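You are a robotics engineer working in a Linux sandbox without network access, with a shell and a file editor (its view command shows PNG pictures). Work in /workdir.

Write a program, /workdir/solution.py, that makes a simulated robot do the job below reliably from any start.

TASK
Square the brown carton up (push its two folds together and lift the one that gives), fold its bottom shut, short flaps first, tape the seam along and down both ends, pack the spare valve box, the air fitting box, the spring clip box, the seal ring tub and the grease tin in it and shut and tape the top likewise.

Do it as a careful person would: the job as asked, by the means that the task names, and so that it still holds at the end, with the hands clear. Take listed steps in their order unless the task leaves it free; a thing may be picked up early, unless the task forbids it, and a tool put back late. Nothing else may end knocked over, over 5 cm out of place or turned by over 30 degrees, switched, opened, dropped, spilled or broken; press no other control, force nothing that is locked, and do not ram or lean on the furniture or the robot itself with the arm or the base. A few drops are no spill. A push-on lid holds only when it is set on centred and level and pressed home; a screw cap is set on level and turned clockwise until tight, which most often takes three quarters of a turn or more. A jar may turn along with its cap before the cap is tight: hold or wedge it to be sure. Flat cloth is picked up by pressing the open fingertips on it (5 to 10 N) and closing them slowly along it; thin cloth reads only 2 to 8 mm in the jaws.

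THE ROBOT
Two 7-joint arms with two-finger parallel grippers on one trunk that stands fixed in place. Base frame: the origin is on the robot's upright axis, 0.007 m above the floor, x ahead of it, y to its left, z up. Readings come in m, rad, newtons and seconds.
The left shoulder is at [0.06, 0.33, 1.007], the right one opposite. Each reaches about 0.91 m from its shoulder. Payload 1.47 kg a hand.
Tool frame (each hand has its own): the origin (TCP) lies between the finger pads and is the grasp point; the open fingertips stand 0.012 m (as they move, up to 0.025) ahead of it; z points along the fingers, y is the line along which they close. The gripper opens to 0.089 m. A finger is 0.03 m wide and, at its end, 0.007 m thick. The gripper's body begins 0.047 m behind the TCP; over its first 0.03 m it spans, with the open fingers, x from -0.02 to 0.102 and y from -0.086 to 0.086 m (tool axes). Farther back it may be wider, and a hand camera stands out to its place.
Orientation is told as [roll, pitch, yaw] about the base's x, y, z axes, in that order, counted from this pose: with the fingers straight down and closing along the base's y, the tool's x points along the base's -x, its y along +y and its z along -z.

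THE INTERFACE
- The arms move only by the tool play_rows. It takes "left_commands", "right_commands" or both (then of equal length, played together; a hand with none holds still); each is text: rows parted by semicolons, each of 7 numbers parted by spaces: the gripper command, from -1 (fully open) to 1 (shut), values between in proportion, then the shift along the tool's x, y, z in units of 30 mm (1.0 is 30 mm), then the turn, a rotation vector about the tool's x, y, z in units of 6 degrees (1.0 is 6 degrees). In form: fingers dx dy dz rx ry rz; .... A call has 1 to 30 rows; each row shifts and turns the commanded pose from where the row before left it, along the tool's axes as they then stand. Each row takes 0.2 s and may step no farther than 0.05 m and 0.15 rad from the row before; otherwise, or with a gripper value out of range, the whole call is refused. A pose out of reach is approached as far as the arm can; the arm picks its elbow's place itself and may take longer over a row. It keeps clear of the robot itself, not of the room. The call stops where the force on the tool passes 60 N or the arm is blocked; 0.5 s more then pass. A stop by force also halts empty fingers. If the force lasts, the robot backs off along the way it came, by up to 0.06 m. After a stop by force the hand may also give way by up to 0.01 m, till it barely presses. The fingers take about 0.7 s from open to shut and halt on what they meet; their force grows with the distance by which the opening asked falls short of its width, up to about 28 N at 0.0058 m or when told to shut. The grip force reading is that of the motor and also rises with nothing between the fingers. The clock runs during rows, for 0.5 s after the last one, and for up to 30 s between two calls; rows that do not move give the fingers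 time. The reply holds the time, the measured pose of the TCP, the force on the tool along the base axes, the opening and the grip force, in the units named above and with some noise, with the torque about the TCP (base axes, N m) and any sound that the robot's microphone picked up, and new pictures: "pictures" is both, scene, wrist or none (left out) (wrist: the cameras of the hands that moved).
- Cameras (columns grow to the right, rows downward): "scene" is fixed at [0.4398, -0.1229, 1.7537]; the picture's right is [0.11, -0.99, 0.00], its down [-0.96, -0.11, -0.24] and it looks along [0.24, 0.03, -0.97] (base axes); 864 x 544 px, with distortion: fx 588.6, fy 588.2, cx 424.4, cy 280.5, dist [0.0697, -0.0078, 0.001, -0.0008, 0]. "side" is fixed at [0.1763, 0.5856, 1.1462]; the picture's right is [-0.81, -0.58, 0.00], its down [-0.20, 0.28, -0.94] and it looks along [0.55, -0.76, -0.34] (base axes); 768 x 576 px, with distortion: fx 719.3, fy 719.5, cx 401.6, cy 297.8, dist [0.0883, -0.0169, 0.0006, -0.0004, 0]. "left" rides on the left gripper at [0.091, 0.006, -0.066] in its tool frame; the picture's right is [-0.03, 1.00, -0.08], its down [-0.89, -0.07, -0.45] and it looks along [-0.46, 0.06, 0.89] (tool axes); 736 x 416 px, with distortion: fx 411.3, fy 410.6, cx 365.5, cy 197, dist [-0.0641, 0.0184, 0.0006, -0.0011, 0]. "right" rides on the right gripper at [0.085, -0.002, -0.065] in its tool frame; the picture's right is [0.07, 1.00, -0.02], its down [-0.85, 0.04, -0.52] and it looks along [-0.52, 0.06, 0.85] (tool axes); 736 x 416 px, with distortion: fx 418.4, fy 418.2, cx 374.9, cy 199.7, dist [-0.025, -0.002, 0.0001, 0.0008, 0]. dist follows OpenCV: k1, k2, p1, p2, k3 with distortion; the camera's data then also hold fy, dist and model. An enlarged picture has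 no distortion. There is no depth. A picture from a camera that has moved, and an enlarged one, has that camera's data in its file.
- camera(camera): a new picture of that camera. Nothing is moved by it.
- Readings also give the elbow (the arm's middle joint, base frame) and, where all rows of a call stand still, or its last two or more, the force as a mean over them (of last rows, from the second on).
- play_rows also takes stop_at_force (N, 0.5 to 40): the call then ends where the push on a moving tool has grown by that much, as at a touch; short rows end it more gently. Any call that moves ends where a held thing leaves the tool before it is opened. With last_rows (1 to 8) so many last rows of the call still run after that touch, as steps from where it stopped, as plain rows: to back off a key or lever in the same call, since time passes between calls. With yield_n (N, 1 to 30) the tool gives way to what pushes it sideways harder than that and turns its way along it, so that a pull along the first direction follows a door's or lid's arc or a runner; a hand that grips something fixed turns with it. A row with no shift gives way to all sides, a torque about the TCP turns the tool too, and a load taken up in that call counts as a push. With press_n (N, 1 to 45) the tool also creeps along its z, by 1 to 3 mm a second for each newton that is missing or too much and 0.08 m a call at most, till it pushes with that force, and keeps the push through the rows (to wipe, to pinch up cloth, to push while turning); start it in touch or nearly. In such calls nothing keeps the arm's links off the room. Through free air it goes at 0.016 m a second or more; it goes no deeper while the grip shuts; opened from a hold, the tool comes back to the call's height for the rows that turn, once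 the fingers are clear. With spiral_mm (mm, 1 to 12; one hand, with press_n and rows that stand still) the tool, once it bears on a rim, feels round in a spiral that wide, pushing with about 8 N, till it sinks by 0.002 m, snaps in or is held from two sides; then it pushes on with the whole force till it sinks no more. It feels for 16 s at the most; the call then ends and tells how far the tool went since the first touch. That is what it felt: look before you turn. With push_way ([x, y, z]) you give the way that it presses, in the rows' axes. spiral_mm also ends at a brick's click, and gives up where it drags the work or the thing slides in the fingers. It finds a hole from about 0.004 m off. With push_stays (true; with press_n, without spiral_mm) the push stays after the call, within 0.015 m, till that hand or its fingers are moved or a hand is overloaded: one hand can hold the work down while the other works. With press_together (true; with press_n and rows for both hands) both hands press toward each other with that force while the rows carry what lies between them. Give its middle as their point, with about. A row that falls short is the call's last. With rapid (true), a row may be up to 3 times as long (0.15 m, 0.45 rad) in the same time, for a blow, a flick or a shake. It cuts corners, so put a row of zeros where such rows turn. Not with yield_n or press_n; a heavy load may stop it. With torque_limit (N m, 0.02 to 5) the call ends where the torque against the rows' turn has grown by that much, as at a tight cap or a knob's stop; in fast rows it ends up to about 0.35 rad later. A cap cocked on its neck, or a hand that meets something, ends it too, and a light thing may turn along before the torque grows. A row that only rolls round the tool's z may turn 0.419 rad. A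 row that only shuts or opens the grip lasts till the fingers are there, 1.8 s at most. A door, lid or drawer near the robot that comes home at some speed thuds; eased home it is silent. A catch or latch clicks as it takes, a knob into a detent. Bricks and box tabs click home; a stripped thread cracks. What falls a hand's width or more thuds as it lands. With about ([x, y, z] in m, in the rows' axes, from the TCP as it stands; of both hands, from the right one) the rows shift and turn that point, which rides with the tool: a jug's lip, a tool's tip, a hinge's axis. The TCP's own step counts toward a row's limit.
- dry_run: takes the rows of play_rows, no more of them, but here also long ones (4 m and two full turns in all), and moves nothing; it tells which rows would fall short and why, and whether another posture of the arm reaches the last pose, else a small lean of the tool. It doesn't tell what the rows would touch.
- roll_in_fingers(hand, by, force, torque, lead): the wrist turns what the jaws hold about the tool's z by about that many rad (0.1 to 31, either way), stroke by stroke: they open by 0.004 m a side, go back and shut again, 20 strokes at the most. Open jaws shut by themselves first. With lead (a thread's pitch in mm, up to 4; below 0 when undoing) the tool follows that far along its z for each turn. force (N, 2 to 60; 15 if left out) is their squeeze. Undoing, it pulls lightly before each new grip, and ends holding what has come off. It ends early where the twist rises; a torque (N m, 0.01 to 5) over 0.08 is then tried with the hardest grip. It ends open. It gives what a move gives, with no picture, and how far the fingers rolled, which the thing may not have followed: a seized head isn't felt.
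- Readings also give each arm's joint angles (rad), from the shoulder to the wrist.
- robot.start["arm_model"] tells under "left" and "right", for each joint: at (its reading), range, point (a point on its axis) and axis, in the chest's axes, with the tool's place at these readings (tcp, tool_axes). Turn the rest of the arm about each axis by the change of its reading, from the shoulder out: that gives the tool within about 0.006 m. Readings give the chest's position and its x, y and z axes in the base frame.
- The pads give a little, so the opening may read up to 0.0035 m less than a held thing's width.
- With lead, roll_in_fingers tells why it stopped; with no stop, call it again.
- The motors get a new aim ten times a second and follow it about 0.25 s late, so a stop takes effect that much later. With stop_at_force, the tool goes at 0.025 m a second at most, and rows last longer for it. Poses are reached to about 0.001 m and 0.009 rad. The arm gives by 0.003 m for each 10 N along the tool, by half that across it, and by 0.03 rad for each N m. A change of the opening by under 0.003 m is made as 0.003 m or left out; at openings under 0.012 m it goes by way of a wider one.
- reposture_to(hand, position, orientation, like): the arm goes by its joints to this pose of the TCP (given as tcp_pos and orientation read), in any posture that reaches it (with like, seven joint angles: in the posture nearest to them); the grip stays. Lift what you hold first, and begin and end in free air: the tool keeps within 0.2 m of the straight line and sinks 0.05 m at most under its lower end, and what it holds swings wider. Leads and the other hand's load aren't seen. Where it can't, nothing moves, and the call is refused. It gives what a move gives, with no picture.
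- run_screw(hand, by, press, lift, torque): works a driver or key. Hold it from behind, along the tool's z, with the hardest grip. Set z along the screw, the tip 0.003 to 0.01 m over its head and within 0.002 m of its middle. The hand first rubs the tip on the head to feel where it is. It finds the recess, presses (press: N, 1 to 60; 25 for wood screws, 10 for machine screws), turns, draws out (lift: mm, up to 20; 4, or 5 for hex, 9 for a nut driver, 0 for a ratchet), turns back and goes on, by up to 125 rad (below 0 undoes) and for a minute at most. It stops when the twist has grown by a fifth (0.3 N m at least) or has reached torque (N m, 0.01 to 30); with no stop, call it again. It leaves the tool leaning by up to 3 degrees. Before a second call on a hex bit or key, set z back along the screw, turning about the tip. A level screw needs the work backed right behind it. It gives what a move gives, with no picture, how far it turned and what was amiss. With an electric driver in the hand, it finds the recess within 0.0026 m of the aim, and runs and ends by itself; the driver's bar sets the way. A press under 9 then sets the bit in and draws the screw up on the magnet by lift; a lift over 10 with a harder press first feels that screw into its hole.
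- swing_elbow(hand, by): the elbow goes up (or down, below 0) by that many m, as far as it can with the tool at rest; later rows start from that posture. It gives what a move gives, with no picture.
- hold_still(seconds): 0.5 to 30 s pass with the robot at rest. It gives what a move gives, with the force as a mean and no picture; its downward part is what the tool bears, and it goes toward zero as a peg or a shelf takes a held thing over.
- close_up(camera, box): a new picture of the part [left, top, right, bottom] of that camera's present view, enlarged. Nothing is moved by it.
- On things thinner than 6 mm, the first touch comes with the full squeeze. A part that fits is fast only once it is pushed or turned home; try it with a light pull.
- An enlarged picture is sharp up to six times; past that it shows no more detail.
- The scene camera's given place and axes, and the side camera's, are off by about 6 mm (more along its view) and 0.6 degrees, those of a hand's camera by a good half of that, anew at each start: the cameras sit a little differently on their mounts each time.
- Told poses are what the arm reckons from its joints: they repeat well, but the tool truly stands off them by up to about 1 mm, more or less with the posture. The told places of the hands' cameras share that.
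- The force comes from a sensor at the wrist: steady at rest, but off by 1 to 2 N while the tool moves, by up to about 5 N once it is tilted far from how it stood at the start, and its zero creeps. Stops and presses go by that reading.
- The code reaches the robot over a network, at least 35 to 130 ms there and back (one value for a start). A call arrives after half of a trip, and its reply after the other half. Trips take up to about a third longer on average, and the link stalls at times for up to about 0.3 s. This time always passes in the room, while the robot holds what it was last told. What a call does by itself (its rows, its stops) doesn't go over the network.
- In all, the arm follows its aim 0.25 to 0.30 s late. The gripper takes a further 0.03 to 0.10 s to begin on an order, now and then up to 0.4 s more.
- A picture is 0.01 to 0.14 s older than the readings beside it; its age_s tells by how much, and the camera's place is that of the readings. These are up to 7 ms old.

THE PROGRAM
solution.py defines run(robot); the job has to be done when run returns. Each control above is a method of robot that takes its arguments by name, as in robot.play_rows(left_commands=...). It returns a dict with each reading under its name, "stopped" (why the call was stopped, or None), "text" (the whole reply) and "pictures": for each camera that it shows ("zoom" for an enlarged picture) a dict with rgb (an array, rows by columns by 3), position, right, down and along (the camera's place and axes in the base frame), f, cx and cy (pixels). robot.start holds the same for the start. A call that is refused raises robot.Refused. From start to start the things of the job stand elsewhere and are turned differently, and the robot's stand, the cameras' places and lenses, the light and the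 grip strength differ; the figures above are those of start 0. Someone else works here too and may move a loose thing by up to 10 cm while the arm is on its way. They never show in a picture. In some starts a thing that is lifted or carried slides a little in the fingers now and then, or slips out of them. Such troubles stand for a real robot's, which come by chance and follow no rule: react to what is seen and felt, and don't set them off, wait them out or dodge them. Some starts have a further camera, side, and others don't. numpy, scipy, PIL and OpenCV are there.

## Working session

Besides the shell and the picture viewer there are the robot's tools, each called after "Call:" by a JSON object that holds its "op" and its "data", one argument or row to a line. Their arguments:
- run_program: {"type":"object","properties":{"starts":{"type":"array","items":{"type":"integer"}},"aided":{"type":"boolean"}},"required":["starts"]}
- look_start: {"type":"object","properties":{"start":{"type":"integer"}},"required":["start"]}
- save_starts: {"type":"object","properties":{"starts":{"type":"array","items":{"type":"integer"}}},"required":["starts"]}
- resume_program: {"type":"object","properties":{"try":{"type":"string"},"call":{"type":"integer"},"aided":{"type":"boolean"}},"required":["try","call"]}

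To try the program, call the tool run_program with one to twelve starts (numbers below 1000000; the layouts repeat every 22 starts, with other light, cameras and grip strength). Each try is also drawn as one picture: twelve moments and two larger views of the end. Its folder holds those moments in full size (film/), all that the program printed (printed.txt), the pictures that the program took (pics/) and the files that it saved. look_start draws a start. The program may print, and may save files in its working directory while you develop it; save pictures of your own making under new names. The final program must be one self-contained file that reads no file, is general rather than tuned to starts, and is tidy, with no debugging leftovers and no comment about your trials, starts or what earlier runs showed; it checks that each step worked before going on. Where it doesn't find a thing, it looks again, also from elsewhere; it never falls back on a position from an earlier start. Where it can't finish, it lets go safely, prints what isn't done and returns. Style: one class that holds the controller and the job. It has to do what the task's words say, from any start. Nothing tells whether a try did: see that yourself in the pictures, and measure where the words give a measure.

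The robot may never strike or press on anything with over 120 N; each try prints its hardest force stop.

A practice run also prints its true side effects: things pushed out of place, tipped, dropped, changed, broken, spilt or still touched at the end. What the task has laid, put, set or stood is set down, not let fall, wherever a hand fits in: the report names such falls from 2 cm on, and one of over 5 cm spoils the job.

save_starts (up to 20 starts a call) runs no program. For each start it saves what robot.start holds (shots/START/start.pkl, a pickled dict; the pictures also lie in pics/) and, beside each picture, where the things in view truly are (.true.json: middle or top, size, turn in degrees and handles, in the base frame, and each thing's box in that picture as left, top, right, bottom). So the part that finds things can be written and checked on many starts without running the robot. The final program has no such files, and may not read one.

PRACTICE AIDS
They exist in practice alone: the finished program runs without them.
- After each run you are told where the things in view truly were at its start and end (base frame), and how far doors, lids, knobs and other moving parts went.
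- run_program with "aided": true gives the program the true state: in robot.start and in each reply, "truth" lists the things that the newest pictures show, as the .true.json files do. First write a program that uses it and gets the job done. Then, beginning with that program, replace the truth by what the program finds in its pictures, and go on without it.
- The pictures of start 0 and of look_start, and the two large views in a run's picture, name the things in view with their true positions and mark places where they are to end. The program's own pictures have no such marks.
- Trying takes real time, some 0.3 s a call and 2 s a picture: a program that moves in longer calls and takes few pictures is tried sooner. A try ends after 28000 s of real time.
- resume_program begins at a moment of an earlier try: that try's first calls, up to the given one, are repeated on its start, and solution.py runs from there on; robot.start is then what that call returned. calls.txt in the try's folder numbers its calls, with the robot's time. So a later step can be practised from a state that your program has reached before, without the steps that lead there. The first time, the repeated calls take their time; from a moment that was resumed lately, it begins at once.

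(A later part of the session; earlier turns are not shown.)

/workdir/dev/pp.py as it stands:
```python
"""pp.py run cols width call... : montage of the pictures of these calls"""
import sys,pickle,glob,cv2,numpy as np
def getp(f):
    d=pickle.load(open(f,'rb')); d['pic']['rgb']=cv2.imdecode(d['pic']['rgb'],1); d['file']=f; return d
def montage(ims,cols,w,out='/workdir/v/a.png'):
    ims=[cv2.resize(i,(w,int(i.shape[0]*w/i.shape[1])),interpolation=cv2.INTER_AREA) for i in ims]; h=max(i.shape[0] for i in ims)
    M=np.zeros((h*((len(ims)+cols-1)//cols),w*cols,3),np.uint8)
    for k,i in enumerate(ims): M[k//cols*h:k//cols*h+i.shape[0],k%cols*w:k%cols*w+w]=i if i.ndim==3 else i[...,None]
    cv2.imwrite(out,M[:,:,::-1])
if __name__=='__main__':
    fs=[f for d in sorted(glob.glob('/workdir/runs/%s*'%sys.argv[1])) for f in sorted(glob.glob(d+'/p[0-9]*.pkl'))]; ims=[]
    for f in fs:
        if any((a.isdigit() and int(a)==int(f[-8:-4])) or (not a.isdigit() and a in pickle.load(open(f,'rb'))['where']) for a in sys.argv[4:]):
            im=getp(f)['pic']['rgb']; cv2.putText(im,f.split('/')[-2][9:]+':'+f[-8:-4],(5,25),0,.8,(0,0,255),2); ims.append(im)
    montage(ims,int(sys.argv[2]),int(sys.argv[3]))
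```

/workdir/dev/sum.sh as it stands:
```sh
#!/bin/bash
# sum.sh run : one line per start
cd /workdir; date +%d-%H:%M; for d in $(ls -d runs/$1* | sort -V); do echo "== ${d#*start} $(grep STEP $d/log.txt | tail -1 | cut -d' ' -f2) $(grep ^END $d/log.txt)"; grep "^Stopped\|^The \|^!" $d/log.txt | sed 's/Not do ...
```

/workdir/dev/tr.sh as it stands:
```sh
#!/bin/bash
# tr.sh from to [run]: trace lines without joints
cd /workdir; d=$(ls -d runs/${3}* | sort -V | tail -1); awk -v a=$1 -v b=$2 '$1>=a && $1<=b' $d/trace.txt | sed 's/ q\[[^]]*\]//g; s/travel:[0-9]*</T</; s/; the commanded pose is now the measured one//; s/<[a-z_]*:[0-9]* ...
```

Call:
{"op": "run_program", "data": {
  "starts": [170,174,176,177,178,179,180,181,182,183,184,185]
}}

```text
start 170: the program ran to its end; ended at 1288 s after 689 calls; force stops 0; side effects: none; picture: runs/063_start170/film.png
truly, at the start (base frame, m): brown carton middle [0.65, -0.215, 0.768], turned -99.0 degrees; spare valve box middle [0.695, -0.022, 0.784], turned -60.0 degrees; brown carton inside top [0.606, -0.208, 0.855], turned -99.0 degrees; air fitting box middle [0.644, 0.098, 0.782], turned -106.0 degrees; spring clip box middle [0.57, -0.013, 0.781], turned -172.0 degrees; seal ring tub middle [0.802, -0.025, 0.787], turned -97.0 degrees; grease tin middle [0.829, 0.146, 0.784], turned -102.0 degrees; brown carton back bottom flap middle [0.53, -0.368, 0.778], turned to 0.0 degrees (shut 90.0, open 0.0); brown carton front bottom flap middle [0.558, -0.2, 0.768], turned to 0.0 degrees (shut 90.0, open 0.0); brown carton left bottom flap middle [0.567, -0.166, 0.775], turned to 0.0 degrees (shut 90.0, open 0.0); brown carton right bottom flap middle [0.528, -0.403, 0.771], turned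 to -0.0 degrees (shut 90.0, open 0.0); brown carton back wall middle [0.622, -0.383, 0.778], turned to 178.0 degrees (shut 90.0, open 0.0); brown carton left wall middle [0.656, -0.181, 0.775], turned to 2.0 degrees (shut 90.0, open 0.0); brown carton back top flap middle [0.715, -0.398, 0.778], turned to 0.0 degrees (shut 90.0, open 0.0); brown carton front top flap middle [0.743, -0.231, 0.768], turned to 0.0 degrees (shut 90.0, open 0.0); brown carton left top flap middle [0.745, -0.195, 0.775], turned to 0.0 degrees (shut 90.0, open 0.0)
truly, at the end (base frame, m): brown carton middle [0.683, 0.01, 0.819], turned -31.0 degrees; spare valve box middle [0.554, -0.089, 0.791], turned -31.0 degrees; air fitting box middle [0.711, -0.069, 0.79], turned 3.0 degrees; spring clip box middle [0.648, -0.139, 0.788], turned 153.0 degrees; seal ring tub middle [0.635, -0.052, 0.791], turned -56.0 degrees; grease tin middle [0.585, -0.014, 0.791], turned -149.0 degrees
truly, parts that move: brown carton back bottom flap turns from 90 (shut) to 0 (open) degrees: 0 at the start, 0 to 90.3 on the way, 90 at the end; brown carton front bottom flap turns from 90 (shut) to 0 (open) degrees: 0 at the start, -0.9 to 90.3 on the way, 90 at the end; brown carton left bottom flap turns from 90 (shut) to 0 (open) degrees: 0 at the start, 0 to 98.8 on the way, 89.7 at the end; brown carton right bottom flap turns from 90 (shut) to 0 (open) degrees: -0 at the start, -0 to 96.6 on the way, 89.7 at the end; brown carton back wall turns from 90 (shut) to 0 (open) degrees: 178 at the start, 45 to 178 on the way, 90.7 at the end; brown carton left wall turns from 90 (shut) to 0 (open) degrees: 2 at the start, 2 to 135 on the way, 89.3 at the end; brown carton back top flap turns from 90 (shut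) to 0 (open) degrees: 0 at the start, -0.1 to 90.3 on the way, 90.2 at the end; brown carton front top flap turns from 90 (shut) to 0 (open) degrees: 0 at the start, 0 to 90.3 on the way, 90.3 at the end

start 174: the program ran to its end; ended at 887 s after 472 calls; force stops 0; side effects: none; picture: runs/063_start174/film.png
truly, at the start (base frame, m): brown carton middle [0.661, -0.097, 0.752], turned -77.0 degrees; spare valve box middle [0.495, 0.186, 0.768], turned 83.0 degrees; brown carton inside top [0.618, -0.107, 0.839], turned -77.0 degrees; air fitting box middle [0.606, 0.253, 0.766], turned 95.0 degrees; spring clip box middle [0.829, 0.031, 0.764], turned -156.0 degrees; seal ring tub middle [0.801, 0.139, 0.771], turned 74.0 degrees; grease tin middle [0.59, 0.105, 0.767], turned 146.0 degrees; brown carton left bottom flap middle [0.565, -0.083, 0.759], turned to 0.0 degrees (shut 90.0, open 0.0); brown carton front bottom flap middle [0.57, -0.118, 0.752], turned to -0.0 degrees (shut 90.0, open 0.0); brown carton back bottom flap middle [0.609, -0.283, 0.762], turned to 0.0 degrees (shut 90.0, open 0.0); brown carton left wall middle [0.653, -0.062, 0.759], turned to 2.0 degrees (shut 90.0, open 0.0); brown carton right bottom flap middle [0.621, -0.317, 0.755], turned to -0.0 degrees (shut 90.0, open 0.0); brown carton back wall middle [0.7, -0.262, 0.762], turned to 178.0 degrees (shut 90.0, open 0.0); brown carton right wall middle [0.708, -0.296, 0.755], turned to 2.0 degrees (shut 90.0, open 0.0); brown carton left top flap middle [0.74, -0.042, 0.759], turned to 0.0 degrees (shut 90.0, open 0.0); brown carton front top flap middle [0.752, -0.075, 0.752], turned to -0.0 degrees (shut 90.0, open 0.0)
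truly, at the end (base frame, m): brown carton middle [0.669, -0.012, 0.802], turned -30.0 degrees; spare valve box middle [0.543, -0.113, 0.775], turned 150.0 degrees; brown carton inside top [0.626, -0.087, 0.758], turned -30.0 degrees; air fitting box middle [0.695, -0.093, 0.773], turned -176.0 degrees; spring clip box middle [0.633, -0.164, 0.771], turned 152.0 degrees; seal ring tub middle [0.618, -0.075, 0.774], turned 104.0 degrees; grease tin middle [0.568, -0.038, 0.774], turned 112.0 degrees
truly, parts that move: brown carton left bottom flap turns from 90 (shut) to 0 (open) degrees: 0 at the start, 0 to 101.3 on the way, 89.7 at the end; brown carton front bottom flap turns from 90 (shut) to 0 (open) degrees: -0 at the start, -1.5 to 90.3 on the way, 90 at the end; brown carton back bottom flap turns from 90 (shut) to 0 (open) degrees: 0 at the start, 0 to 90.3 on the way, 90 at the end; brown carton left wall turns from 90 (shut) to 0 (open) degrees: 2 at the start, 2 to 103.4 on the way, 89.4 at the end; brown carton right bottom flap turns from 90 (shut) to 0 (open) degrees: -0 at the start, -0 to 95 on the way, 89.7 at the end; brown carton back wall turns from 90 (shut) to 0 (open) degrees: 178 at the start, 45.4 to 178 on the way, 90.6 at the end; brown carton right wall turns from 90 (shut) to 0 (open) degrees: 2 at the start, 2 to 134.6 on the way, 89.4 at the end; brown carton left top flap turns from 90 (shut) to 0 (open) degrees: 0 at the start, 0 to 100.7 on the way, 90 at the end

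start 176: the program ran to its end; ended at 924 s after 491 calls; force stops 0; side effects: none; picture: runs/063_start176/film.png
truly, at the start (base frame, m): brown carton middle [0.663, -0.14, 0.755], turned -93.0 degrees; spare valve box middle [0.867, 0.066, 0.772], turned 9.0 degrees; brown carton inside top [0.618, -0.138, 0.841], turned -93.0 degrees; air fitting box middle [0.684, 0.23, 0.77], turned -161.0 degrees; spring clip box middle [0.73, 0.094, 0.768], turned 33.0 degrees; seal ring tub middle [0.617, 0.053, 0.773], turned -44.0 degrees; grease tin middle [0.535, 0.214, 0.769], turned -116.0 degrees; brown carton back bottom flap middle [0.56, -0.305, 0.764], turned to 0.0 degrees (shut 90.0, open 0.0); brown carton front bottom flap middle [0.569, -0.135, 0.755], turned to 0.0 degrees (shut 90.0, open 0.0); brown carton left bottom flap middle [0.575, -0.1, 0.761], turned to 0.0 degrees (shut 90.0, open 0.0); brown carton right bottom flap middle [0.562, -0.34, 0.758], turned to -0.0 degrees (shut 90.0, open 0.0); brown carton back wall middle [0.654, -0.31, 0.764], turned to 178.0 degrees (shut 90.0, open 0.0); brown carton left wall middle [0.664, -0.105, 0.761], turned to 2.0 degrees (shut 90.0, open 0.0); brown carton right wall middle [0.652, -0.345, 0.758], turned to 2.0 degrees (shut 90.0, open 0.0); brown carton back top flap middle [0.747, -0.315, 0.764], turned to 0.0 degrees (shut 90.0, open 0.0); brown carton left top flap middle [0.754, -0.11, 0.761], turned to 0.0 degrees (shut 90.0, open 0.0)
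truly, at the end (base frame, m): brown carton middle [0.663, -0.019, 0.805], turned -30.0 degrees; air fitting box middle [0.693, -0.099, 0.777], turned -176.0 degrees; grease tin middle [0.566, -0.044, 0.776], turned -165.0 degrees
truly, parts that move: brown carton back bottom flap turns from 90 (shut) to 0 (open) degrees: 0 at the start, -0.5 to 90.3 on the way, 90 at the end; brown carton front bottom flap turns from 90 (shut) to 0 (open) degrees: 0 at the start, -0.1 to 90.3 on the way, 90 at the end; brown carton left bottom flap turns from 90 (shut) to 0 (open) degrees: 0 at the start, 0 to 98.5 on the way, 89.7 at the end; brown carton right bottom flap turns from 90 (shut) to 0 (open) degrees: -0 at the start, -0 to 96.5 on the way, 89.7 at the end; brown carton back wall turns from 90 (shut) to 0 (open) degrees: 178 at the start, 45 to 178 on the way, 91.2 at the end; brown carton left wall turns from 90 (shut) to 0 (open) degrees: 2 at the start, 2 to 109.3 on the way, 88.8 at the end; brown carton right wall turns from 90 (shut) to 0 (open) degrees: 2 at the start, 2 to 135 on the way, 88.9 at the end; brown carton back top flap turns from 90 (shut) to 0 (open) degrees: 0 at the start, 0 to 90.3 on the way, 90.2 at the end

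start 177: the program ran to its end; ended at 942 s after 499 calls; force stops 0; side effects: none; picture: runs/063_start177/film.png
truly, at the start (base frame, m): brown carton middle [0.677, -0.207, 0.77], turned -86.0 degrees; spare valve box middle [0.874, 0.18, 0.786], turned -32.0 degrees; brown carton inside top [0.632, -0.21, 0.857], turned -86.0 degrees; air fitting box middle [0.596, 0.119, 0.784], turned 115.0 degrees; spring clip box middle [0.73, 0.128, 0.783], turned -167.0 degrees; seal ring tub middle [0.687, 0.294, 0.789], turned 78.0 degrees; grease tin middle [0.593, 0.012, 0.785], turned 86.0 degrees; brown carton front bottom flap middle [0.583, -0.213, 0.77], turned to -0.0 degrees (shut 90.0, open 0.0); brown carton left bottom flap middle [0.585, -0.178, 0.777], turned to 0.0 degrees (shut 90.0, open 0.0); brown carton back bottom flap middle [0.595, -0.382, 0.78], turned to 0.0 degrees (shut 90.0, open 0.0); brown carton right bottom flap middle [0.601, -0.417, 0.773], turned to -0.0 degrees (shut 90.0, open 0.0); brown carton left wall middle [0.674, -0.172, 0.777], turned to 2.0 degrees (shut 90.0, open 0.0); brown carton back wall middle [0.688, -0.376, 0.78], turned to 178.0 degrees (shut 90.0, open 0.0)
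truly, at the end (base frame, m): brown carton middle [0.705, 0.026, 0.821], turned -29.0 degrees; air fitting box middle [0.735, -0.052, 0.792], turned -175.0 degrees; grease tin middle [0.606, -0.002, 0.792], turned 59.0 degrees
truly, parts that move: brown carton front bottom flap turns from 90 (shut) to 0 (open) degrees: -0 at the start, -0.2 to 90.3 on the way, 90 at the end; brown carton left bottom flap turns from 90 (shut) to 0 (open) degrees: 0 at the start, 0 to 98.2 on the way, 89.7 at the end; brown carton back bottom flap turns from 90 (shut) to 0 (open) degrees: 0 at the start, 0 to 90.3 on the way, 90 at the end; brown carton right bottom flap turns from 90 (shut) to 0 (open) degrees: -0 at the start, -0 to 94.9 on the way, 89.7 at the end; brown carton left wall turns from 90 (shut) to 0 (open) degrees: 2 at the start, 2 to 135 on the way, 89 at the end; brown carton back wall turns from 90 (shut) to 0 (open) degrees: 178 at the start, 45 to 178 on the way, 91 at the end; brown carton right wall turns from 90 (shut) to 0 (open) degrees: 2 at the start, 2 to 103 on the way, 89 at the end; brown carton right top flap turns from 90 (shut) to 0 (open) degrees: -0 at the start, -0 to 95.7 on the way, 90 at the end

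start 178: the program ran to its end; ended at 972 s after 535 calls; force stops 0; side effects: none; picture: runs/063_start178/film.png
truly, at the start (base frame, m): brown carton middle [0.66, -0.237, 0.765], turned -94.0 degrees; spare valve box middle [0.551, 0.01, 0.783], turned -131.0 degrees; brown carton inside top [0.615, -0.234, 0.852], turned -94.0 degrees; air fitting box middle [0.663, -0.015, 0.781], turned -88.0 degrees; spring clip box middle [0.615, 0.2, 0.779], turned 6.0 degrees; seal ring tub middle [0.836, -0.066, 0.783], turned -170.0 degrees; grease tin middle [0.792, 0.031, 0.78], turned 94.0 degrees; brown carton back bottom flap middle [0.555, -0.4, 0.775], turned to 0.0 degrees (shut 90.0, open 0.0); brown carton front bottom flap middle [0.566, -0.23, 0.765], turned to -0.0 degrees (shut 90.0, open 0.0); brown carton left bottom flap middle [0.573, -0.196, 0.772], turned to 0.0 degrees (shut 90.0, open 0.0); brown carton right bottom flap middle [0.556, -0.435, 0.768], turned to -0.0 degrees (shut 90.0, open 0.0); brown carton back wall middle [0.648, -0.406, 0.775], turned to 178.0 degrees (shut 90.0, open 0.0); brown carton left wall middle [0.662, -0.202, 0.772], turned to 2.0 degrees (shut 90.0, open 0.0); brown carton right wall middle [0.646, -0.442, 0.768], turned to 2.0 degrees (shut 90.0, open 0.0); brown carton back top flap middle [0.742, -0.413, 0.775], turned to 0.0 degrees (shut 90.0, open 0.0); brown carton front top flap middle [0.754, -0.243, 0.765], turned to -0.0 degrees (shut 90.0, open 0.0)
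truly, at the end (base frame, m): brown carton middle [0.645, -0.01, 0.816], turned -27.0 degrees; spare valve box middle [0.524, -0.113, 0.79], turned 153.0 degrees; spring clip box middle [0.621, -0.157, 0.786], turned -24.0 degrees; grease tin middle [0.548, -0.04, 0.787], turned 58.0 degrees
truly, parts that move: brown carton back bottom flap turns from 90 (shut) to 0 (open) degrees: 0 at the start, 0 to 90.3 on the way, 90 at the end; brown carton front bottom flap turns from 90 (shut) to 0 (open) degrees: -0 at the start, -0.1 to 90.3 on the way, 90 at the end; brown carton left bottom flap turns from 90 (shut) to 0 (open) degrees: 0 at the start, 0 to 97.9 on the way, 89.7 at the end; brown carton right bottom flap turns from 90 (shut) to 0 (open) degrees: -0 at the start, -0 to 97 on the way, 89.7 at the end; brown carton back wall turns from 90 (shut) to 0 (open) degrees: 178 at the start, 45.2 to 178 on the way, 91.6 at the end; brown carton left wall turns from 90 (shut) to 0 (open) degrees: 2 at the start, 2 to 108.8 on the way, 88.4 at the end; brown carton right wall turns from 90 (shut) to 0 (open) degrees: 2 at the start, 2 to 134.8 on the way, 88.4 at the end; brown carton back top flap turns from 90 (shut) to 0 (open) degrees: 0 at the start, -0.2 to 90.3 on the way, 90.2 at the end

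start 179: the program ran to its end; ended at 466 s after 278 calls; force stops 0; side effects: none; picture: runs/063_start179/film.png
truly, at the start (base frame, m): brown carton middle [0.604, -0.178, 0.767], turned -80.0 degrees; spare valve box middle [0.744, 0.094, 0.784], turned 97.0 degrees; brown carton inside top [0.56, -0.186, 0.854], turned -80.0 degrees; air fitting box middle [0.654, 0.263, 0.782], turned 143.0 degrees; spring clip box middle [0.85, 0.013, 0.78], turned -87.0 degrees; seal ring tub middle [0.711, -0.014, 0.786], turned -29.0 degrees; grease tin middle [0.6, 0.112, 0.781], turned 72.0 degrees; brown carton left bottom flap middle [0.509, -0.16, 0.774], turned to 0.0 degrees (shut 90.0, open 0.0); brown carton front bottom flap middle [0.511, -0.195, 0.767], turned to 0.0 degrees (shut 90.0, open 0.0); brown carton back bottom flap middle [0.542, -0.362, 0.777], turned to 0.0 degrees (shut 90.0, open 0.0); brown carton right bottom flap middle [0.552, -0.396, 0.77], turned to -0.0 degrees (shut 90.0, open 0.0); brown carton left wall middle [0.597, -0.144, 0.774], turned to 2.0 degrees (shut 90.0, open 0.0); brown carton back wall middle [0.634, -0.346, 0.777], turned to 178.0 degrees (shut 90.0, open 0.0); brown carton right wall middle [0.64, -0.38, 0.77], turned to 2.0 degrees (shut 90.0, open 0.0); brown carton left top flap middle [0.686, -0.128, 0.774], turned to 0.0 degrees (shut 90.0, open 0.0); brown carton front top flap middle [0.696, -0.162, 0.767], turned to 0.0 degrees (shut 90.0, open 0.0)
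truly, at the end (base frame, m): brown carton middle [0.603, -0.124, 0.902], turned -33.0 degrees; spare valve box middle [0.609, 0.184, 0.784], turned 165.0 degrees; brown carton inside top [0.649, -0.051, 0.947], turned -33.0 degrees; air fitting box middle [0.654, 0.263, 0.782], turned 143.0 degrees; spring clip box middle [0.789, 0.365, 0.78], turned 3.0 degrees; seal ring tub middle [0.776, 0.274, 0.786], turned -6.0 degrees; grease tin middle [0.67, 0.363, 0.781], turned 98.0 degrees; brown carton left bottom flap middle [0.584, -0.01, 0.95], turned to 88.4 degrees (shut 90.0, open 0.0); brown carton back bottom flap middle [0.681, -0.009, 0.979], turned to 52.6 degrees (shut 90.0, open 0.0); brown carton left wall middle [0.548, 0.014, 0.902], turned to 88.7 degrees (shut 90.0, open 0.0)
truly, parts that move: brown carton left bottom flap turns from 90 (shut) to 0 (open) degrees: 0 at the start, 0 to 97.9 on the way, 88.4 at the end; brown carton front bottom flap turns from 90 (shut) to 0 (open) degrees: 0 at the start, -0.7 to 90.3 on the way, 52.6 at the end; brown carton back bottom flap turns from 90 (shut) to 0 (open) degrees: 0 at the start, 0 to 90.3 on the way, 52.6 at the end; brown carton right bottom flap turns from 90 (shut) to 0 (open) degrees: -0 at the start, -0 to 95.9 on the way, 88.4 at the end; brown carton left wall turns from 90 (shut) to 0 (open) degrees: 2 at the start, 2 to 109.6 on the way, 88.7 at the end; brown carton back wall turns from 90 (shut) to 0 (open) degrees: 178 at the start, 45.3 to 178 on the way, 91.3 at the end; brown carton right wall turns from 90 (shut) to 0 (open) degrees: 2 at the start, 2 to 134.7 on the way, 88.7 at the end; brown carton left top flap turns from 90 (shut) to 0 (open) degrees: 0 at the start, 0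 to 0 on the way, 0 at the end

start 180: the program ran to its end; ended at 901 s after 470 calls; force stops 0; side effects: none; picture: runs/063_start180/film.png
truly, at the start (base frame, m): brown carton middle [0.672, -0.179, 0.763], turned -98.0 degrees; spare valve box middle [0.539, 0.059, 0.782], turned 22.0 degrees; brown carton inside top [0.628, -0.173, 0.85], turned -98.0 degrees; air fitting box middle [0.645, 0.209, 0.78], turned 169.0 degrees; spring clip box middle [0.764, 0.231, 0.778], turned 3.0 degrees; seal ring tub middle [0.82, 0.09, 0.78], turned 109.0 degrees; grease tin middle [0.827, 0.014, 0.777], turned -101.0 degrees; brown carton back bottom flap middle [0.555, -0.334, 0.773], turned to 0.0 degrees (shut 90.0, open 0.0); brown carton front bottom flap middle [0.579, -0.166, 0.763], turned to 0.0 degrees (shut 90.0, open 0.0); brown carton left bottom flap middle [0.588, -0.132, 0.77], turned to 0.0 degrees (shut 90.0, open 0.0); brown carton right bottom flap middle [0.554, -0.37, 0.766], turned to -0.0 degrees (shut 90.0, open 0.0); brown carton back wall middle [0.648, -0.348, 0.773], turned to 178.0 degrees (shut 90.0, open 0.0); brown carton left wall middle [0.677, -0.145, 0.77], turned to 2.0 degrees (shut 90.0, open 0.0)
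truly, at the end (base frame, m): brown carton middle [0.658, -0.018, 0.814], turned -30.0 degrees; spare valve box middle [0.536, -0.118, 0.789], turned -30.0 degrees; brown carton inside top [0.615, -0.094, 0.769], turned -30.0 degrees; air fitting box middle [0.689, -0.097, 0.787], turned -176.0 degrees; spring clip box middle [0.631, -0.168, 0.785], turned -26.0 degrees; seal ring tub middle [0.611, -0.082, 0.784], turned 143.0 degrees; grease tin middle [0.56, -0.046, 0.784], turned -127.0 degrees
truly, parts that move: brown carton back bottom flap turns from 90 (shut) to 0 (open) degrees: 0 at the start, 0 to 90.3 on the way, 90 at the end; brown carton front bottom flap turns from 90 (shut) to 0 (open) degrees: 0 at the start, -0.4 to 90.3 on the way, 90 at the end; brown carton left bottom flap turns from 90 (shut) to 0 (open) degrees: 0 at the start, 0 to 98 on the way, 89.7 at the end; brown carton right bottom flap turns from 90 (shut) to 0 (open) degrees: -0 at the start, -0 to 96.8 on the way, 89.7 at the end; brown carton back wall turns from 90 (shut) to 0 (open) degrees: 178 at the start, 45.2 to 178 on the way, 91 at the end; brown carton left wall turns from 90 (shut) to 0 (open) degrees: 2 at the start, 2 to 134.8 on the way, 89 at the end; brown carton right wall turns from 90 (shut) to 0 (open) degrees: 2 at the start, 2 to 92.5 on the way, 89 at the end; brown carton right top flap turns from 90 (shut) to 0 (open) degrees: -0 at the start, -0 to 96.4 on the way, 90 at the end

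start 181: the program ran to its end; ended at 215 s after 148 calls; force stops 0; side effects: none; picture: runs/063_start181/film.png
truly, at the start (base frame, m): brown carton middle [0.663, -0.175, 0.756], turned -91.0 degrees; spare valve box middle [0.772, 0.034, 0.773], turned -79.0 degrees; brown carton inside top [0.619, -0.174, 0.842], turned -91.0 degrees; air fitting box middle [0.633, 0.183, 0.771], turned 152.0 degrees; spring clip box middle [0.743, 0.247, 0.769], turned 14.0 degrees; seal ring tub middle [0.865, 0.065, 0.774], turned -72.0 degrees; grease tin middle [0.669, 0.041, 0.771], turned 139.0 degrees; brown carton back bottom flap middle [0.565, -0.343, 0.765], turned to 0.0 degrees (shut 90.0, open 0.0); brown carton front bottom flap middle [0.569, -0.173, 0.756], turned to 0.0 degrees (shut 90.0, open 0.0); brown carton left bottom flap middle [0.574, -0.138, 0.762], turned to 0.0 degrees (shut 90.0, open 0.0); brown carton right bottom flap middle [0.568, -0.378, 0.759], turned to -0.0 degrees (shut 90.0, open 0.0); brown carton back wall middle [0.659, -0.345, 0.765], turned to 178.0 degrees (shut 90.0, open 0.0); brown carton left wall middle [0.664, -0.14, 0.762], turned to 2.0 degrees (shut 90.0, open 0.0); brown carton right wall middle [0.658, -0.38, 0.759], turned to 2.0 degrees (shut 90.0, open 0.0)
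truly, at the end (base frame, m): spare valve box middle [0.745, 0.335, 0.773], turned 0.0 degrees; brown carton inside top [0.619, -0.174, 0.842], turned -91.0 degrees; air fitting box middle [0.633, 0.183, 0.771], turned 152.0 degrees; spring clip box middle [0.743, 0.247, 0.769], turned 14.0 degrees; seal ring tub middle [0.906, 0.012, 0.774], turned -75.0 degrees; grease tin middle [0.656, 0.276, 0.771], turned 160.0 degrees
truly, parts that move: brown carton back bottom flap turns from 90 (shut) to 0 (open) degrees: 0 at the start, 0 to 0 on the way, 0 at the end; brown carton front bottom flap turns from 90 (shut) to 0 (open) degrees: 0 at the start, 0 to 0 on the way, 0 at the end; brown carton left bottom flap turns from 90 (shut) to 0 (open) degrees: 0 at the start, 0 to 0 on the way, 0 at the end; brown carton right bottom flap turns from 90 (shut) to 0 (open) degrees: -0 at the start, -0 to -0 on the way, -0 at the end; brown carton back wall turns from 90 (shut) to 0 (open) degrees: 178 at the start, 178 to 178 on the way, 178 at the end; brown carton left wall turns from 90 (shut) to 0 (open) degrees: 2 at the start, 2 to 2 on the way, 2 at the end; brown carton right wall turns from 90 (shut) to 0 (open) degrees: 2 at the start, 2 to 2 on the way, 2 at the end; brown carton right top flap turns from 90 (shut) to 0 (open) degrees: -0 at the start, -0 to -0 on the way, -0 at the end

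start 182: the program ran to its end; ended at 914 s after 506 calls; force stops 0; side effects: none; picture: runs/063_start182/film.png
truly, at the start (base frame, m): brown carton middle [0.625, -0.194, 0.76], turned -90.0 degrees; spare valve box middle [0.842, 0.072, 0.777], turned 94.0 degrees; brown carton inside top [0.58, -0.194, 0.846], turned -90.0 degrees; air fitting box middle [0.707, 0.04, 0.775], turned -87.0 degrees; spring clip box middle [0.549, 0.004, 0.773], turned -69.0 degrees; seal ring tub middle [0.748, 0.195, 0.777], turned -81.0 degrees; grease tin middle [0.588, 0.253, 0.774], turned -77.0 degrees; brown carton left bottom flap middle [0.535, -0.16, 0.767], turned to 0.0 degrees (shut 90.0, open 0.0); brown carton front bottom flap middle [0.531, -0.195, 0.76], turned to 0.0 degrees (shut 90.0, open 0.0); brown carton left wall middle [0.625, -0.159, 0.767], turned to 2.0 degrees (shut 90.0, open 0.0); brown carton back bottom flap middle [0.532, -0.365, 0.769], turned to 0.0 degrees (shut 90.0, open 0.0); brown carton back wall middle [0.626, -0.364, 0.769], turned to 178.0 degrees (shut 90.0, open 0.0); brown carton left top flap middle [0.715, -0.158, 0.767], turned to 0.0 degrees (shut 90.0, open 0.0); brown carton front top flap middle [0.719, -0.193, 0.76], turned to 0.0 degrees (shut 90.0, open 0.0)
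truly, at the end (base frame, m): brown carton middle [0.547, 0.2, 0.81], turned 2.0 degrees; spare valve box middle [0.496, 0.05, 0.785], turned -178.0 degrees; brown carton inside top [0.55, 0.113, 0.766], turned 2.0 degrees; air fitting box middle [0.615, 0.145, 0.783], turned 36.0 degrees; spring clip box middle [0.601, 0.054, 0.78], turned 4.0 degrees; seal ring tub middle [0.54, 0.119, 0.781], turned -21.0 degrees; grease tin middle [0.507, 0.238, 0.784], turned -60.0 degrees; brown carton front top flap middle [0.547, 0.2, 0.904], turned to 0.0 degrees (shut 90.0, open 0.0); brown carton left top flap middle [0.43, 0.109, 0.9], turned to 0.0 degrees (shut 90.0, open 0.0); brown carton right top flap middle [0.674, 0.117, 0.9], turned to -0.0 degrees (shut 90.0, open 0.0); brown carton back top flap middle [0.557, 0.027, 0.904], turned to 0.9 degrees (shut 90.0, open 0.0)
truly, parts that move: brown carton left bottom flap turns from 90 (shut) to 0 (open) degrees: 0 at the start, 0 to 99.7 on the way, 89.8 at the end; brown carton front bottom flap turns from 90 (shut) to 0 (open) degrees: 0 at the start, -0.1 to 90.3 on the way, 90.1 at the end; brown carton left wall turns from 90 (shut) to 0 (open) degrees: 2 at the start, 2 to 135 on the way, 88.3 at the end; brown carton back bottom flap turns from 90 (shut) to 0 (open) degrees: 0 at the start, 0 to 90.3 on the way, 90.1 at the end; brown carton back wall turns from 90 (shut) to 0 (open) degrees: 178 at the start, 45 to 178 on the way, 91.7 at the end; brown carton left top flap turns from 90 (shut) to 0 (open) degrees: 0 at the start, 0 to 0 on the way, 0 at the end; brown carton front top flap turns from 90 (shut) to 0 (open) degrees: 0 at the start, 0 to 0.8 on the way, 0 at the end; brown carton right bottom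 flap turns from 90 (shut) to 0 (open) degrees: -0 at the start, -0 to 96.2 on the way, 89.8 at the end

start 183: the program ran to its end; ended at 900 s after 484 calls; force stops 0; side effects: none; picture: runs/063_start183/film.png
truly, at the start (base frame, m): brown carton middle [0.712, -0.241, 0.765], turned -97.0 degrees; spare valve box middle [0.673, -0.025, 0.782], turned -178.0 degrees; brown carton inside top [0.668, -0.236, 0.852], turned -97.0 degrees; air fitting box middle [0.713, 0.207, 0.78], turned -108.0 degrees; spring clip box middle [0.542, 0.076, 0.778], turned 14.0 degrees; seal ring tub middle [0.535, -0.073, 0.784], turned -45.0 degrees; grease tin middle [0.806, 0.129, 0.78], turned -159.0 degrees; brown carton front bottom flap middle [0.619, -0.23, 0.765], turned to 0.0 degrees (shut 90.0, open 0.0); brown carton left bottom flap middle [0.627, -0.196, 0.772], turned to 0.0 degrees (shut 90.0, open 0.0); brown carton back bottom flap middle [0.598, -0.399, 0.775], turned to 0.0 degrees (shut 90.0, open 0.0); brown carton right bottom flap middle [0.598, -0.434, 0.768], turned to -0.0 degrees (shut 90.0, open 0.0); brown carton left wall middle [0.716, -0.207, 0.772], turned to 2.0 degrees (shut 90.0, open 0.0); brown carton back wall middle [0.691, -0.41, 0.775], turned to 178.0 degrees (shut 90.0, open 0.0)
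truly, at the end (base frame, m): brown carton middle [0.666, -0.013, 0.816], turned -30.0 degrees; spare valve box middle [0.539, -0.112, 0.789], turned 150.0 degrees; brown carton inside top [0.622, -0.088, 0.771], turned -30.0 degrees; air fitting box middle [0.693, -0.091, 0.787], turned -176.0 degrees; spring clip box middle [0.634, -0.161, 0.785], turned -27.0 degrees; seal ring tub middle [0.618, -0.076, 0.787], turned 12.0 degrees; grease tin middle [0.565, -0.038, 0.787], turned 152.0 degrees
truly, parts that move: brown carton front bottom flap turns from 90 (shut) to 0 (open) degrees: 0 at the start, -3.3 to 90.3 on the way, 90 at the end; brown carton left bottom flap turns from 90 (shut) to 0 (open) degrees: 0 at the start, 0 to 90 on the way, 89.7 at the end; brown carton back bottom flap turns from 90 (shut) to 0 (open) degrees: 0 at the start, -3.3 to 90.3 on the way, 90 at the end; brown carton right bottom flap turns from 90 (shut) to 0 (open) degrees: -0 at the start, -0.1 to 96.6 on the way, 89.7 at the end; brown carton left wall turns from 90 (shut) to 0 (open) degrees: 2 at the start, 2 to 102.8 on the way, 89.9 at the end; brown carton back wall turns from 90 (shut) to 0 (open) degrees: 178 at the start, 45 to 178 on the way, 90.1 at the end; brown carton right wall turns from 90 (shut) to 0 (open) degrees: 2 at the start, 2 to 135 on the way, 89.9 at the end; brown carton back top flap turns from 90 (shut) to 0 (open) degrees: 0 at the start, 0 to 90.3 on the way, 90.2 at the end

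start 184: the program ran to its end; ended at 928 s after 492 calls; force stops 0; side effects: none; picture: runs/063_start184/film.png
truly, at the start (base frame, m): brown carton middle [0.677, -0.167, 0.768], turned -82.0 degrees; spare valve box middle [0.66, 0.074, 0.787], turned -39.0 degrees; brown carton inside top [0.633, -0.174, 0.855], turned -82.0 degrees; air fitting box middle [0.767, 0.262, 0.785], turned 75.0 degrees; spring clip box middle [0.629, 0.217, 0.783], turned 43.0 degrees; seal ring tub middle [0.82, 0.101, 0.786], turned 9.0 degrees; grease tin middle [0.565, -0.004, 0.783], turned -80.0 degrees; brown carton front bottom flap middle [0.585, -0.181, 0.768], turned to 0.0 degrees (shut 90.0, open 0.0); brown carton left bottom flap middle [0.583, -0.146, 0.775], turned to 0.0 degrees (shut 90.0, open 0.0); brown carton back bottom flap middle [0.61, -0.349, 0.778], turned to 0.0 degrees (shut 90.0, open 0.0); brown carton left wall middle [0.672, -0.132, 0.775], turned to 2.0 degrees (shut 90.0, open 0.0); brown carton back wall middle [0.702, -0.335, 0.778], turned to 178.0 degrees (shut 90.0, open 0.0); brown carton left top flap middle [0.761, -0.119, 0.775], turned to 0.0 degrees (shut 90.0, open 0.0); brown carton front top flap middle [0.77, -0.153, 0.768], turned to 0.0 degrees (shut 90.0, open 0.0); brown carton back top flap middle [0.795, -0.321, 0.778], turned to 0.0 degrees (shut 90.0, open 0.0); red tape gun middle [0.766, -0.551, 0.796], turned 56.0 degrees
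truly, at the end (base frame, m): brown carton middle [0.665, 0.002, 0.819], turned -28.0 degrees; spare valve box middle [0.542, -0.099, 0.794], turned -28.0 degrees; brown carton inside top [0.624, -0.074, 0.774], turned -28.0 degrees; air fitting box middle [0.695, -0.075, 0.792], turned 5.0 degrees; spring clip box middle [0.64, -0.147, 0.79], turned -26.0 degrees; seal ring tub middle [0.618, -0.063, 0.791], turned 43.0 degrees; grease tin middle [0.566, -0.028, 0.79], turned -94.0 degrees
truly, parts that move: brown carton front bottom flap turns from 90 (shut) to 0 (open) degrees: 0 at the start, -1.4 to 90.3 on the way, 90 at the end; brown carton left bottom flap turns from 90 (shut) to 0 (open) degrees: 0 at the start, 0 to 98.5 on the way, 89.7 at the end; brown carton back bottom flap turns from 90 (shut) to 0 (open) degrees: 0 at the start, 0 to 90.3 on the way, 90 at the end; brown carton left wall turns from 90 (shut) to 0 (open) degrees: 2 at the start, 2 to 135 on the way, 88.9 at the end; brown carton back wall turns from 90 (shut) to 0 (open) degrees: 178 at the start, 45 to 178 on the way, 91.1 at the end; brown carton left top flap turns from 90 (shut) to 0 (open) degrees: 0 at the start, 0 to 100.1 on the way, 90 at the end; brown carton front top flap turns from 90 (shut) to 0 (open) degrees: 0 at the start, -0.6 to 90.3 on the way, 90.3 at the end; brown carton back top flap turns from 90 (shut) to 0 (open) degrees: 0 at the start, -0.2 to 90.3 on the way, 90.2 at the end

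start 185: the program ran to its end; ended at 913 s after 494 calls; force stops 0; side effects: none; picture: runs/063_start185/film.png
truly, at the start (base frame, m): brown carton middle [0.674, -0.221, 0.768], turned -98.0 degrees; spare valve box middle [0.889, -0.028, 0.783], turned 75.0 degrees; brown carton inside top [0.63, -0.215, 0.854], turned -98.0 degrees; air fitting box middle [0.573, -0.027, 0.782], turned 158.0 degrees; spring clip box middle [0.624, 0.13, 0.78], turned 127.0 degrees; seal ring tub middle [0.728, 0.167, 0.787], turned 5.0 degrees; grease tin middle [0.842, 0.061, 0.781], turned 71.0 degrees; brown carton front bottom flap middle [0.581, -0.208, 0.768], turned to 0.0 degrees (shut 90.0, open 0.0); brown carton left bottom flap middle [0.59, -0.174, 0.774], turned to 0.0 degrees (shut 90.0, open 0.0); brown carton back bottom flap middle [0.558, -0.376, 0.777], turned to 0.0 degrees (shut 90.0, open 0.0); brown carton right bottom flap middle [0.557, -0.412, 0.771], turned to -0.0 degrees (shut 90.0, open 0.0); brown carton left wall middle [0.679, -0.186, 0.774], turned to 2.0 degrees (shut 90.0, open 0.0); brown carton back wall middle [0.651, -0.389, 0.777], turned to 178.0 degrees (shut 90.0, open 0.0); brown carton left top flap middle [0.768, -0.198, 0.774], turned to 0.0 degrees (shut 90.0, open 0.0); brown carton front top flap middle [0.767, -0.234, 0.768], turned to 0.0 degrees (shut 90.0, open 0.0)
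truly, at the end (base frame, m): brown carton middle [0.679, 0.008, 0.818], turned -30.0 degrees; spare valve box middle [0.553, -0.093, 0.791], turned 150.0 degrees; air fitting box middle [0.708, -0.074, 0.789], turned -176.0 degrees; spring clip box middle [0.648, -0.146, 0.787], turned 153.0 degrees; seal ring tub middle [0.632, -0.056, 0.791], turned 36.0 degrees; grease tin middle [0.58, -0.02, 0.788], turned 27.0 degrees
truly, parts that move: brown carton front bottom flap turns from 90 (shut) to 0 (open) degrees: 0 at the start, -1.3 to 90.3 on the way, 90 at the end; brown carton left bottom flap turns from 90 (shut) to 0 (open) degrees: 0 at the start, 0 to 99.3 on the way, 89.7 at the end; brown carton back bottom flap turns from 90 (shut) to 0 (open) degrees: 0 at the start, 0 to 90.3 on the way, 90 at the end; brown carton right bottom flap turns from 90 (shut) to 0 (open) degrees: -0 at the start, -0 to 95.3 on the way, 89.7 at the end; brown carton left wall turns from 90 (shut) to 0 (open) degrees: 2 at the start, 2 to 134.1 on the way, 89.4 at the end; brown carton back wall turns from 90 (shut) to 0 (open) degrees: 178 at the start, 45.9 to 178 on the way, 90.6 at the end; brown carton left top flap turns from 90 (shut) to 0 (open) degrees: 0 at the start, 0 to 100.2 on the way, 90 at the end; brown carton front top flap turns from 90 (shut) to 0 (open) degrees: 0 at the start, -1 to 90.3 on the way, 90.3 at the end
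```

```bash
cd /workdir; dev/sum.sh 063; grep -l "leant\|passed its" runs/063*/trace.txt; grep "tape False" runs/063*/log.txt
```

```text
04-23:37
== 170 9 END 689 t 1288
! 242 the tape gun could not be taken up take_gun:1455<tape_seam:1648
! 288 the tape gun could not be taken up take_gun:1455<tape_seam:1648
! 321 what the right hand held has slipped out travel:521<lay_strip:1606<tape_seam:1649
== 174 9 END 472 t 886
! 53 an item was not felt between the fingers grip:1107<pick:1090<put_aside:1035
== 176 9 END 491 t 923
! 304 what the left hand held has slipped out pick:1091<pack_item:1682<pack:1669
== 177 9 END 499 t 942
! 373 what the left hand held has slipped out pick:1091<pack_item:1682<pack:1669
== 178 9 END 535 t 972
! 69 what the left hand held has slipped out park:1123<put_aside:1036<<genexpr>:1011
! 254 what the right hand held has slipped out travel:521<put_gun_back:1565<tape_seam:1650
== 179 4 
! 217 what the right hand held has slipped out roll:1601<roll_on_wall:1578<lay_strip:1611
! 229 the right arm does not reach [ 1.006 -0.362  0.91 ] inverse:411<travel:515<drag:558
! 240 the right arm does not reach [ 1.006 -0.362  0.91 ] inverse:411<travel:515<drag:558
! 251 the right arm does not reach [ 1.005 -0.362  0.91 ] inverse:411<travel:515<drag:558
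! 262 the right arm does not reach [ 1.004 -0.363  0.91 ] inverse:411<travel:515<drag:558
! 273 the right arm does not reach [ 1.005 -0.362  0.91 ] inverse:411<travel:515<drag:558
Stopped: the right arm does not reach [ 1.005 -0.362  0.91 ]. 
== 180 9 END 470 t 901
== 181 1 
! 79 an item was not felt between the fingers grip:1107<pick:1090<put_aside:1035
! 93 a pose was out of reach drag:560<pull:1050<rearrange:1016
! 106 a pose was out of reach drag:560<pull:1050<rearrange:1016
! 119 a pose was out of reach drag:560<pull:1050<rearrange:1016
! 132 a pose was out of reach drag:560<pull:1050<rearrange:1016
! 145 a pose was out of reach drag:560<pull:1050<rearrange:1016
Stopped: a pose was out of reach. 
== 182 6 
! 363 the fingers do not get round the air fitting box pick:1089<pack_item:1682<pack:1669
! 398 what the left hand held has slipped out put_in:1713<pack_item:1683<pack:1669
! 438 a pose was out of reach drag:564<pull:1050<rearrange:1016
! 452 these cannot be reached or put aside: grease tin rearrange:1026<pack_item:1679<pack:1669
! 465 these cannot be reached or put aside: grease tin rearrange:1026<pack_item:1679<pack:1669
! 478 these cannot be reached or put aside: grease tin rearrange:1026<pack_item:1679<pack:1669
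! 491 these cannot be reached or put aside: grease tin rearrange:1026<pack_item:1679<pack:1669
! 504 these cannot be reached or put aside: grease tin rearrange:1026<pack_item:1679<pack:1669
Stopped: these cannot be reached or put aside: grease tin. 
== 183 9 END 484 t 900
== 184 9 END 492 t 928
== 185 9 END 494 t 913
runs/063_start182/trace.txt
```

```bash
cd /workdir && dev/tr.sh 66 94 063_start181 | cut -c1-200; ls runs/063_start181/p00[6-9]*; dev/tr.sh 205 217 063_start179 | cut -c1-200
```

```text
66 102 pick:1091 l p[770 40 862] F[-1.5 2.0 -2.3] o46.0/7 
67 105 park:1123 l p[739 335 824] F[-0.6 0.3 -1.3] o45.6/7 
68 108 set_down:1114 l p[738 334 797] F[-1.0 0.5 -1.3] o45.6/7  TOUCH
69 109 fingers:509 l p[737 335 797] F[-0.8 0.3 0.7] o53.6/0 
70 110 park:1125 l p[737 335 896] F[-1.0 0.5 0.5] o53.6/0 
71 113 T l p[520 239 1269] F[-0.4 0.4 0.3] o53.6/0 
72 115 fingers:509 l p[520 240 1270] F[-0.9 0.3 0.5] o88.8/0 
73 115 look_for_items:796<make_room:1000 left
74 119 T l p[813 80 881] F[-1.4 1.1 0.6] o88.8/0 
75 119 look_closely:808 left
76 121 pick:1087 l p[858 67 828] F[-0.8 0.7 0.2] o62.8/0 
77 123 pick:1088 l p[858 67 795] F[-1.4 0.9 0.9] o62.8/0 
78 124 fingers:509 l p[858 67 795] F[-1.2 0.8 0.5] o36.7/0 
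79 125 fingers:509 l p[858 67 795] F[-1.0 1.0 0.6] o50.8/0 
80 125  scene
81 125  side
82 127 let_go:1778 l p[858 66 955] F[-1.1 0.6 0.3] o50.8/0 
83 129 T l p[520 240 1270] F[-1.3 0.3 0.8] o50.8/0 
84 130 fingers:509 l p[520 240 1270] F[-0.8 0.3 0.6] o88.8/0 
85 130 look_for_items:796<make_room:1000 left
86 134 T l p[618 100 1119] F[-1.0 0.4 0.7] o88.8/0 
87 134 look_for_items:796<make_room:1000 left
88 136 T l p[820 42 877] F[-1.2 0.7 0.0] o88.8/0 
89 136 look_closely:808 left
90 138 fingers:509 l p[820 42 877] F[-1.5 0.9 0.3] o20.4/0 
91 140 T l p[895 15 898] F[-1.8 1.5 0.8] o20.4/0 
92 142 drag:559 l p[895 16 867] F[-1.8 1.6 0.8] o20.4/0 
93 144 drag:560 l p[893 17 837] F[-1.7 1.3 1.0] o20.4/0 left hand out of reach, approached as far as the arm can: row 2 (row 2: the arm is stretched; short by 0.03 m and 0.0 rad)
94 144  scene
runs/063_start181/p0060.pkl
runs/063_start181/p0062.pkl
runs/063_start181/p0073.pkl
runs/063_start181/p0075.pkl
runs/063_start181/p0080.pkl
runs/063_start181/p0081.pkl
runs/063_start181/p0085.pkl
runs/063_start181/p0087.pkl
runs/063_start181/p0089.pkl
runs/063_start181/p0094.pkl
runs/063_start181/p0095.pkl
runs/063_start181/p0098.pkl
205 385 take_gun:1452<tape_seam:1648 l p[590 -17 977] F[-3.8 2.8 17.6] o0.0/20 r p[601 -499 1035] F[1.0 0.6 -3.8] o22.0/28 
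206 389 T l p[590 -17 977] F[-3.3 2.6 17.5] o0.0/20 r p[712 -259 1167] F[0.4 1.1 -3.0] o22.0/28 
207 389 measure_gun_in_hand:1486 right
208 390 hold_seam:1409 l p[590 -17 977] F[-5.3 3.5 20.2] o0.0/20 
209 392 lay_strip:1609<tape_seam:1649 l p[590 -17 977] F[-5.2 3.4 20.6] o0.0/21 r p[791 -143 1098] F[0.0 0.4 4.4] o21.6/28 
210 393 roll_on_wall:1573 l p[590 -17 977] F[-4.2 2.9 19.6] o0.0/21 r p[776 -133 1098] F[0.8 0.7 4.6] o21.6/28 
211 394 roll:1601 l p[590 -17 977] F[-4.4 3.0 19.8] o0.0/20 r p[766 -127 1098] F[1.0 0.7 4.5] o21.6/28 
212 395 roll:1601 l p[590 -17 977] F[-4.3 2.9 19.7] o0.0/20 r p[756 -121 1098] F[1.5 0.4 4.2] o21.6/28 
213 396 roll:1601 l p[590 -17 977] F[-4.3 2.9 19.7] o0.0/20 r p[748 -118 1098] F[4.5 -0.7 4.0] o21.6/28 
214 397 roll:1601 l p[590 -17 977] F[-4.8 3.1 19.9] o0.0/20 r p[744 -116 1098] F[5.9 -1.3 2.3] o21.6/28 
215 398 roll:1601 l p[590 -17 977] F[-5.4 3.4 20.3] o0.0/20 r p[741 -115 1097] F[5.6 -1.7 2.6] o21.2/27 
216 398 roll:1601 l p[590 -17 977] F[-4.7 3.0 19.8] o0.0/20 r p[738 -112 1097] F[3.8 -1.3 2.4] o20.8/28 
217 400 roll:1601 r p[731 -105 1094] F[0.5 0.9 0.9] o0.0/23 stopped in row 1 (right hand): the held thing left the tool
```

```bash
cd /workdir && dev/tr.sh 358 366 063_start182 | cut -c1-160;  dev/tr.sh 388 440 063_start182 | grep -v "fingers:\|scene\|side" | cut -c1-160; python3 dev/pp.py 063_start182 3 520 364 365 399 400 439 440
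```

```text
358 708 look_for_items:796<pack:1668 left
359 710 back_up_carton:1701 r p[560 -189 832] F[2.0 1.5 2.5] o88.8/0 
360 712 T l p[748 364 889] F[1.0 0.7 -0.6] o88.3/0 
361 712 look_closely:808 left
362 714 pick:1087 l p[772 364 828] F[0.8 0.1 -0.2] o67.7/0 
363 715 pick:1088 l p[773 364 817] F[0.3 0.1 0.4] o67.7/0  TOUCH
364 715  scene
365 715  side
366 718 let_go:1778 r p[560 -189 1092] F[1.5 1.4 2.5] o88.8/0 
388 761 T l p[520 241 1270] F[0.6 0.6 -0.7] o58.3/0 
390 762 look_for_items:796<pack:1668 left
391 764 back_up_carton:1701 r p[561 -189 832] F[1.6 1.4 2.5] o88.8/0 
392 765 T l p[609 251 896] F[-0.5 -1.3 -0.4] o88.3/0 
393 765 look_closely:808 left
394 767 pick:1087 l p[591 252 826] F[-0.3 -1.0 -0.4] o65.5/0 
395 769 pick:1088 l p[591 252 794] F[-0.5 -0.8 -0.4] o65.5/0 
397 771 pick:1091 l p[591 253 864] F[-0.4 -1.1 -2.0] o51.6/27 
398 773 put_in:1713 l p[548 252 983] F[0.1 -0.4 -1.3] o39.6/0 heard: thud | stopped in row 4 (left hand): the held thing left the tool
401 776 let_go:1778 r p[561 -189 1091] F[1.4 1.7 2.8] o88.8/0 
402 779 T r p[520 -469 1270] F[0.3 1.1 0.1] o88.8/0 
403 781 let_go:1778 l p[548 252 1083] F[0.4 -0.6 -0.8] o39.6/0 
404 782 T l p[520 240 1270] F[1.1 0.3 -0.4] o39.6/0 
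406 783 look_for_items:796<pack:1668 left
407 785 T l p[618 100 1124] F[0.9 0.3 -1.0] o88.8/0 
408 785 look_for_items:796<pack:1668 left
409 787 T l p[539 120 1156] F[0.8 0.4 -0.6] o88.8/0 
410 787 look_for_items:796<pack:1668 left
411 790 T l p[630 105 1142] F[0.0 0.0 -1.9] o88.8/0 
412 790 look_for_items:796<pack:1668 left
413 793 T l p[654 218 1156] F[0.6 0.0 0.1] o88.8/0 
414 793 look_for_items:796<pack:1668 left
415 795 T l p[520 240 1270] F[0.9 0.5 -1.0] o88.8/0 
417 799 T r p[716 -546 874] F[0.5 1.6 -0.7] o88.8/0 
418 799 look_closely:808 right
419 803 T r p[520 -470 1270] F[0.3 1.3 -0.3] o88.8/0 
420 803 look_for_items:796 left
421 805 T l p[618 100 1124] F[0.9 0.8 -0.4] o88.8/0 
422 805 look_for_items:796 left
423 806 T l p[538 120 1156] F[0.6 0.6 -0.3] o88.8/0 
424 806 look_for_items:796 left
425 809 T l p[630 104 1143] F[-0.1 0.3 -1.2] o88.8/0 
426 809 look_for_items:796 left
427 813 T l p[653 218 1156] F[0.6 -0.1 0.0] o88.8/0 
428 813 look_for_items:796 left
429 815 T l p[520 240 1270] F[0.4 0.6 -0.3] o88.8/0 
431 819 T r p[717 -546 874] F[0.7 2.0 -0.4] o88.8/0 
433 822 T r p[798 -626 900] F[0.6 1.6 0.0] o19.7/0 
434 823 drag:559 r p[798 -625 869] F[0.3 1.0 0.0] o19.7/0 
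435 826 drag:560 r p[798 -625 824] F[0.0 1.2 -0.6] o19.7/0  TOUCH
436 828 drag:563 r p[798 -626 820] F[0.7 0.4 1.6] o19.2/0 
437 834 drag:564 r p[807 -205 820] F[0.2 0.8 -0.7] o19.7/0 the right wrist leant on something, up to 6 N
438 838 drag:564 r p[810 -1 819] F[0.0 1.1 -0.6] o19.7/0 right hand out of reach, approached as far as the arm can: row 15 (row 15: the arm is stretched; short 
```

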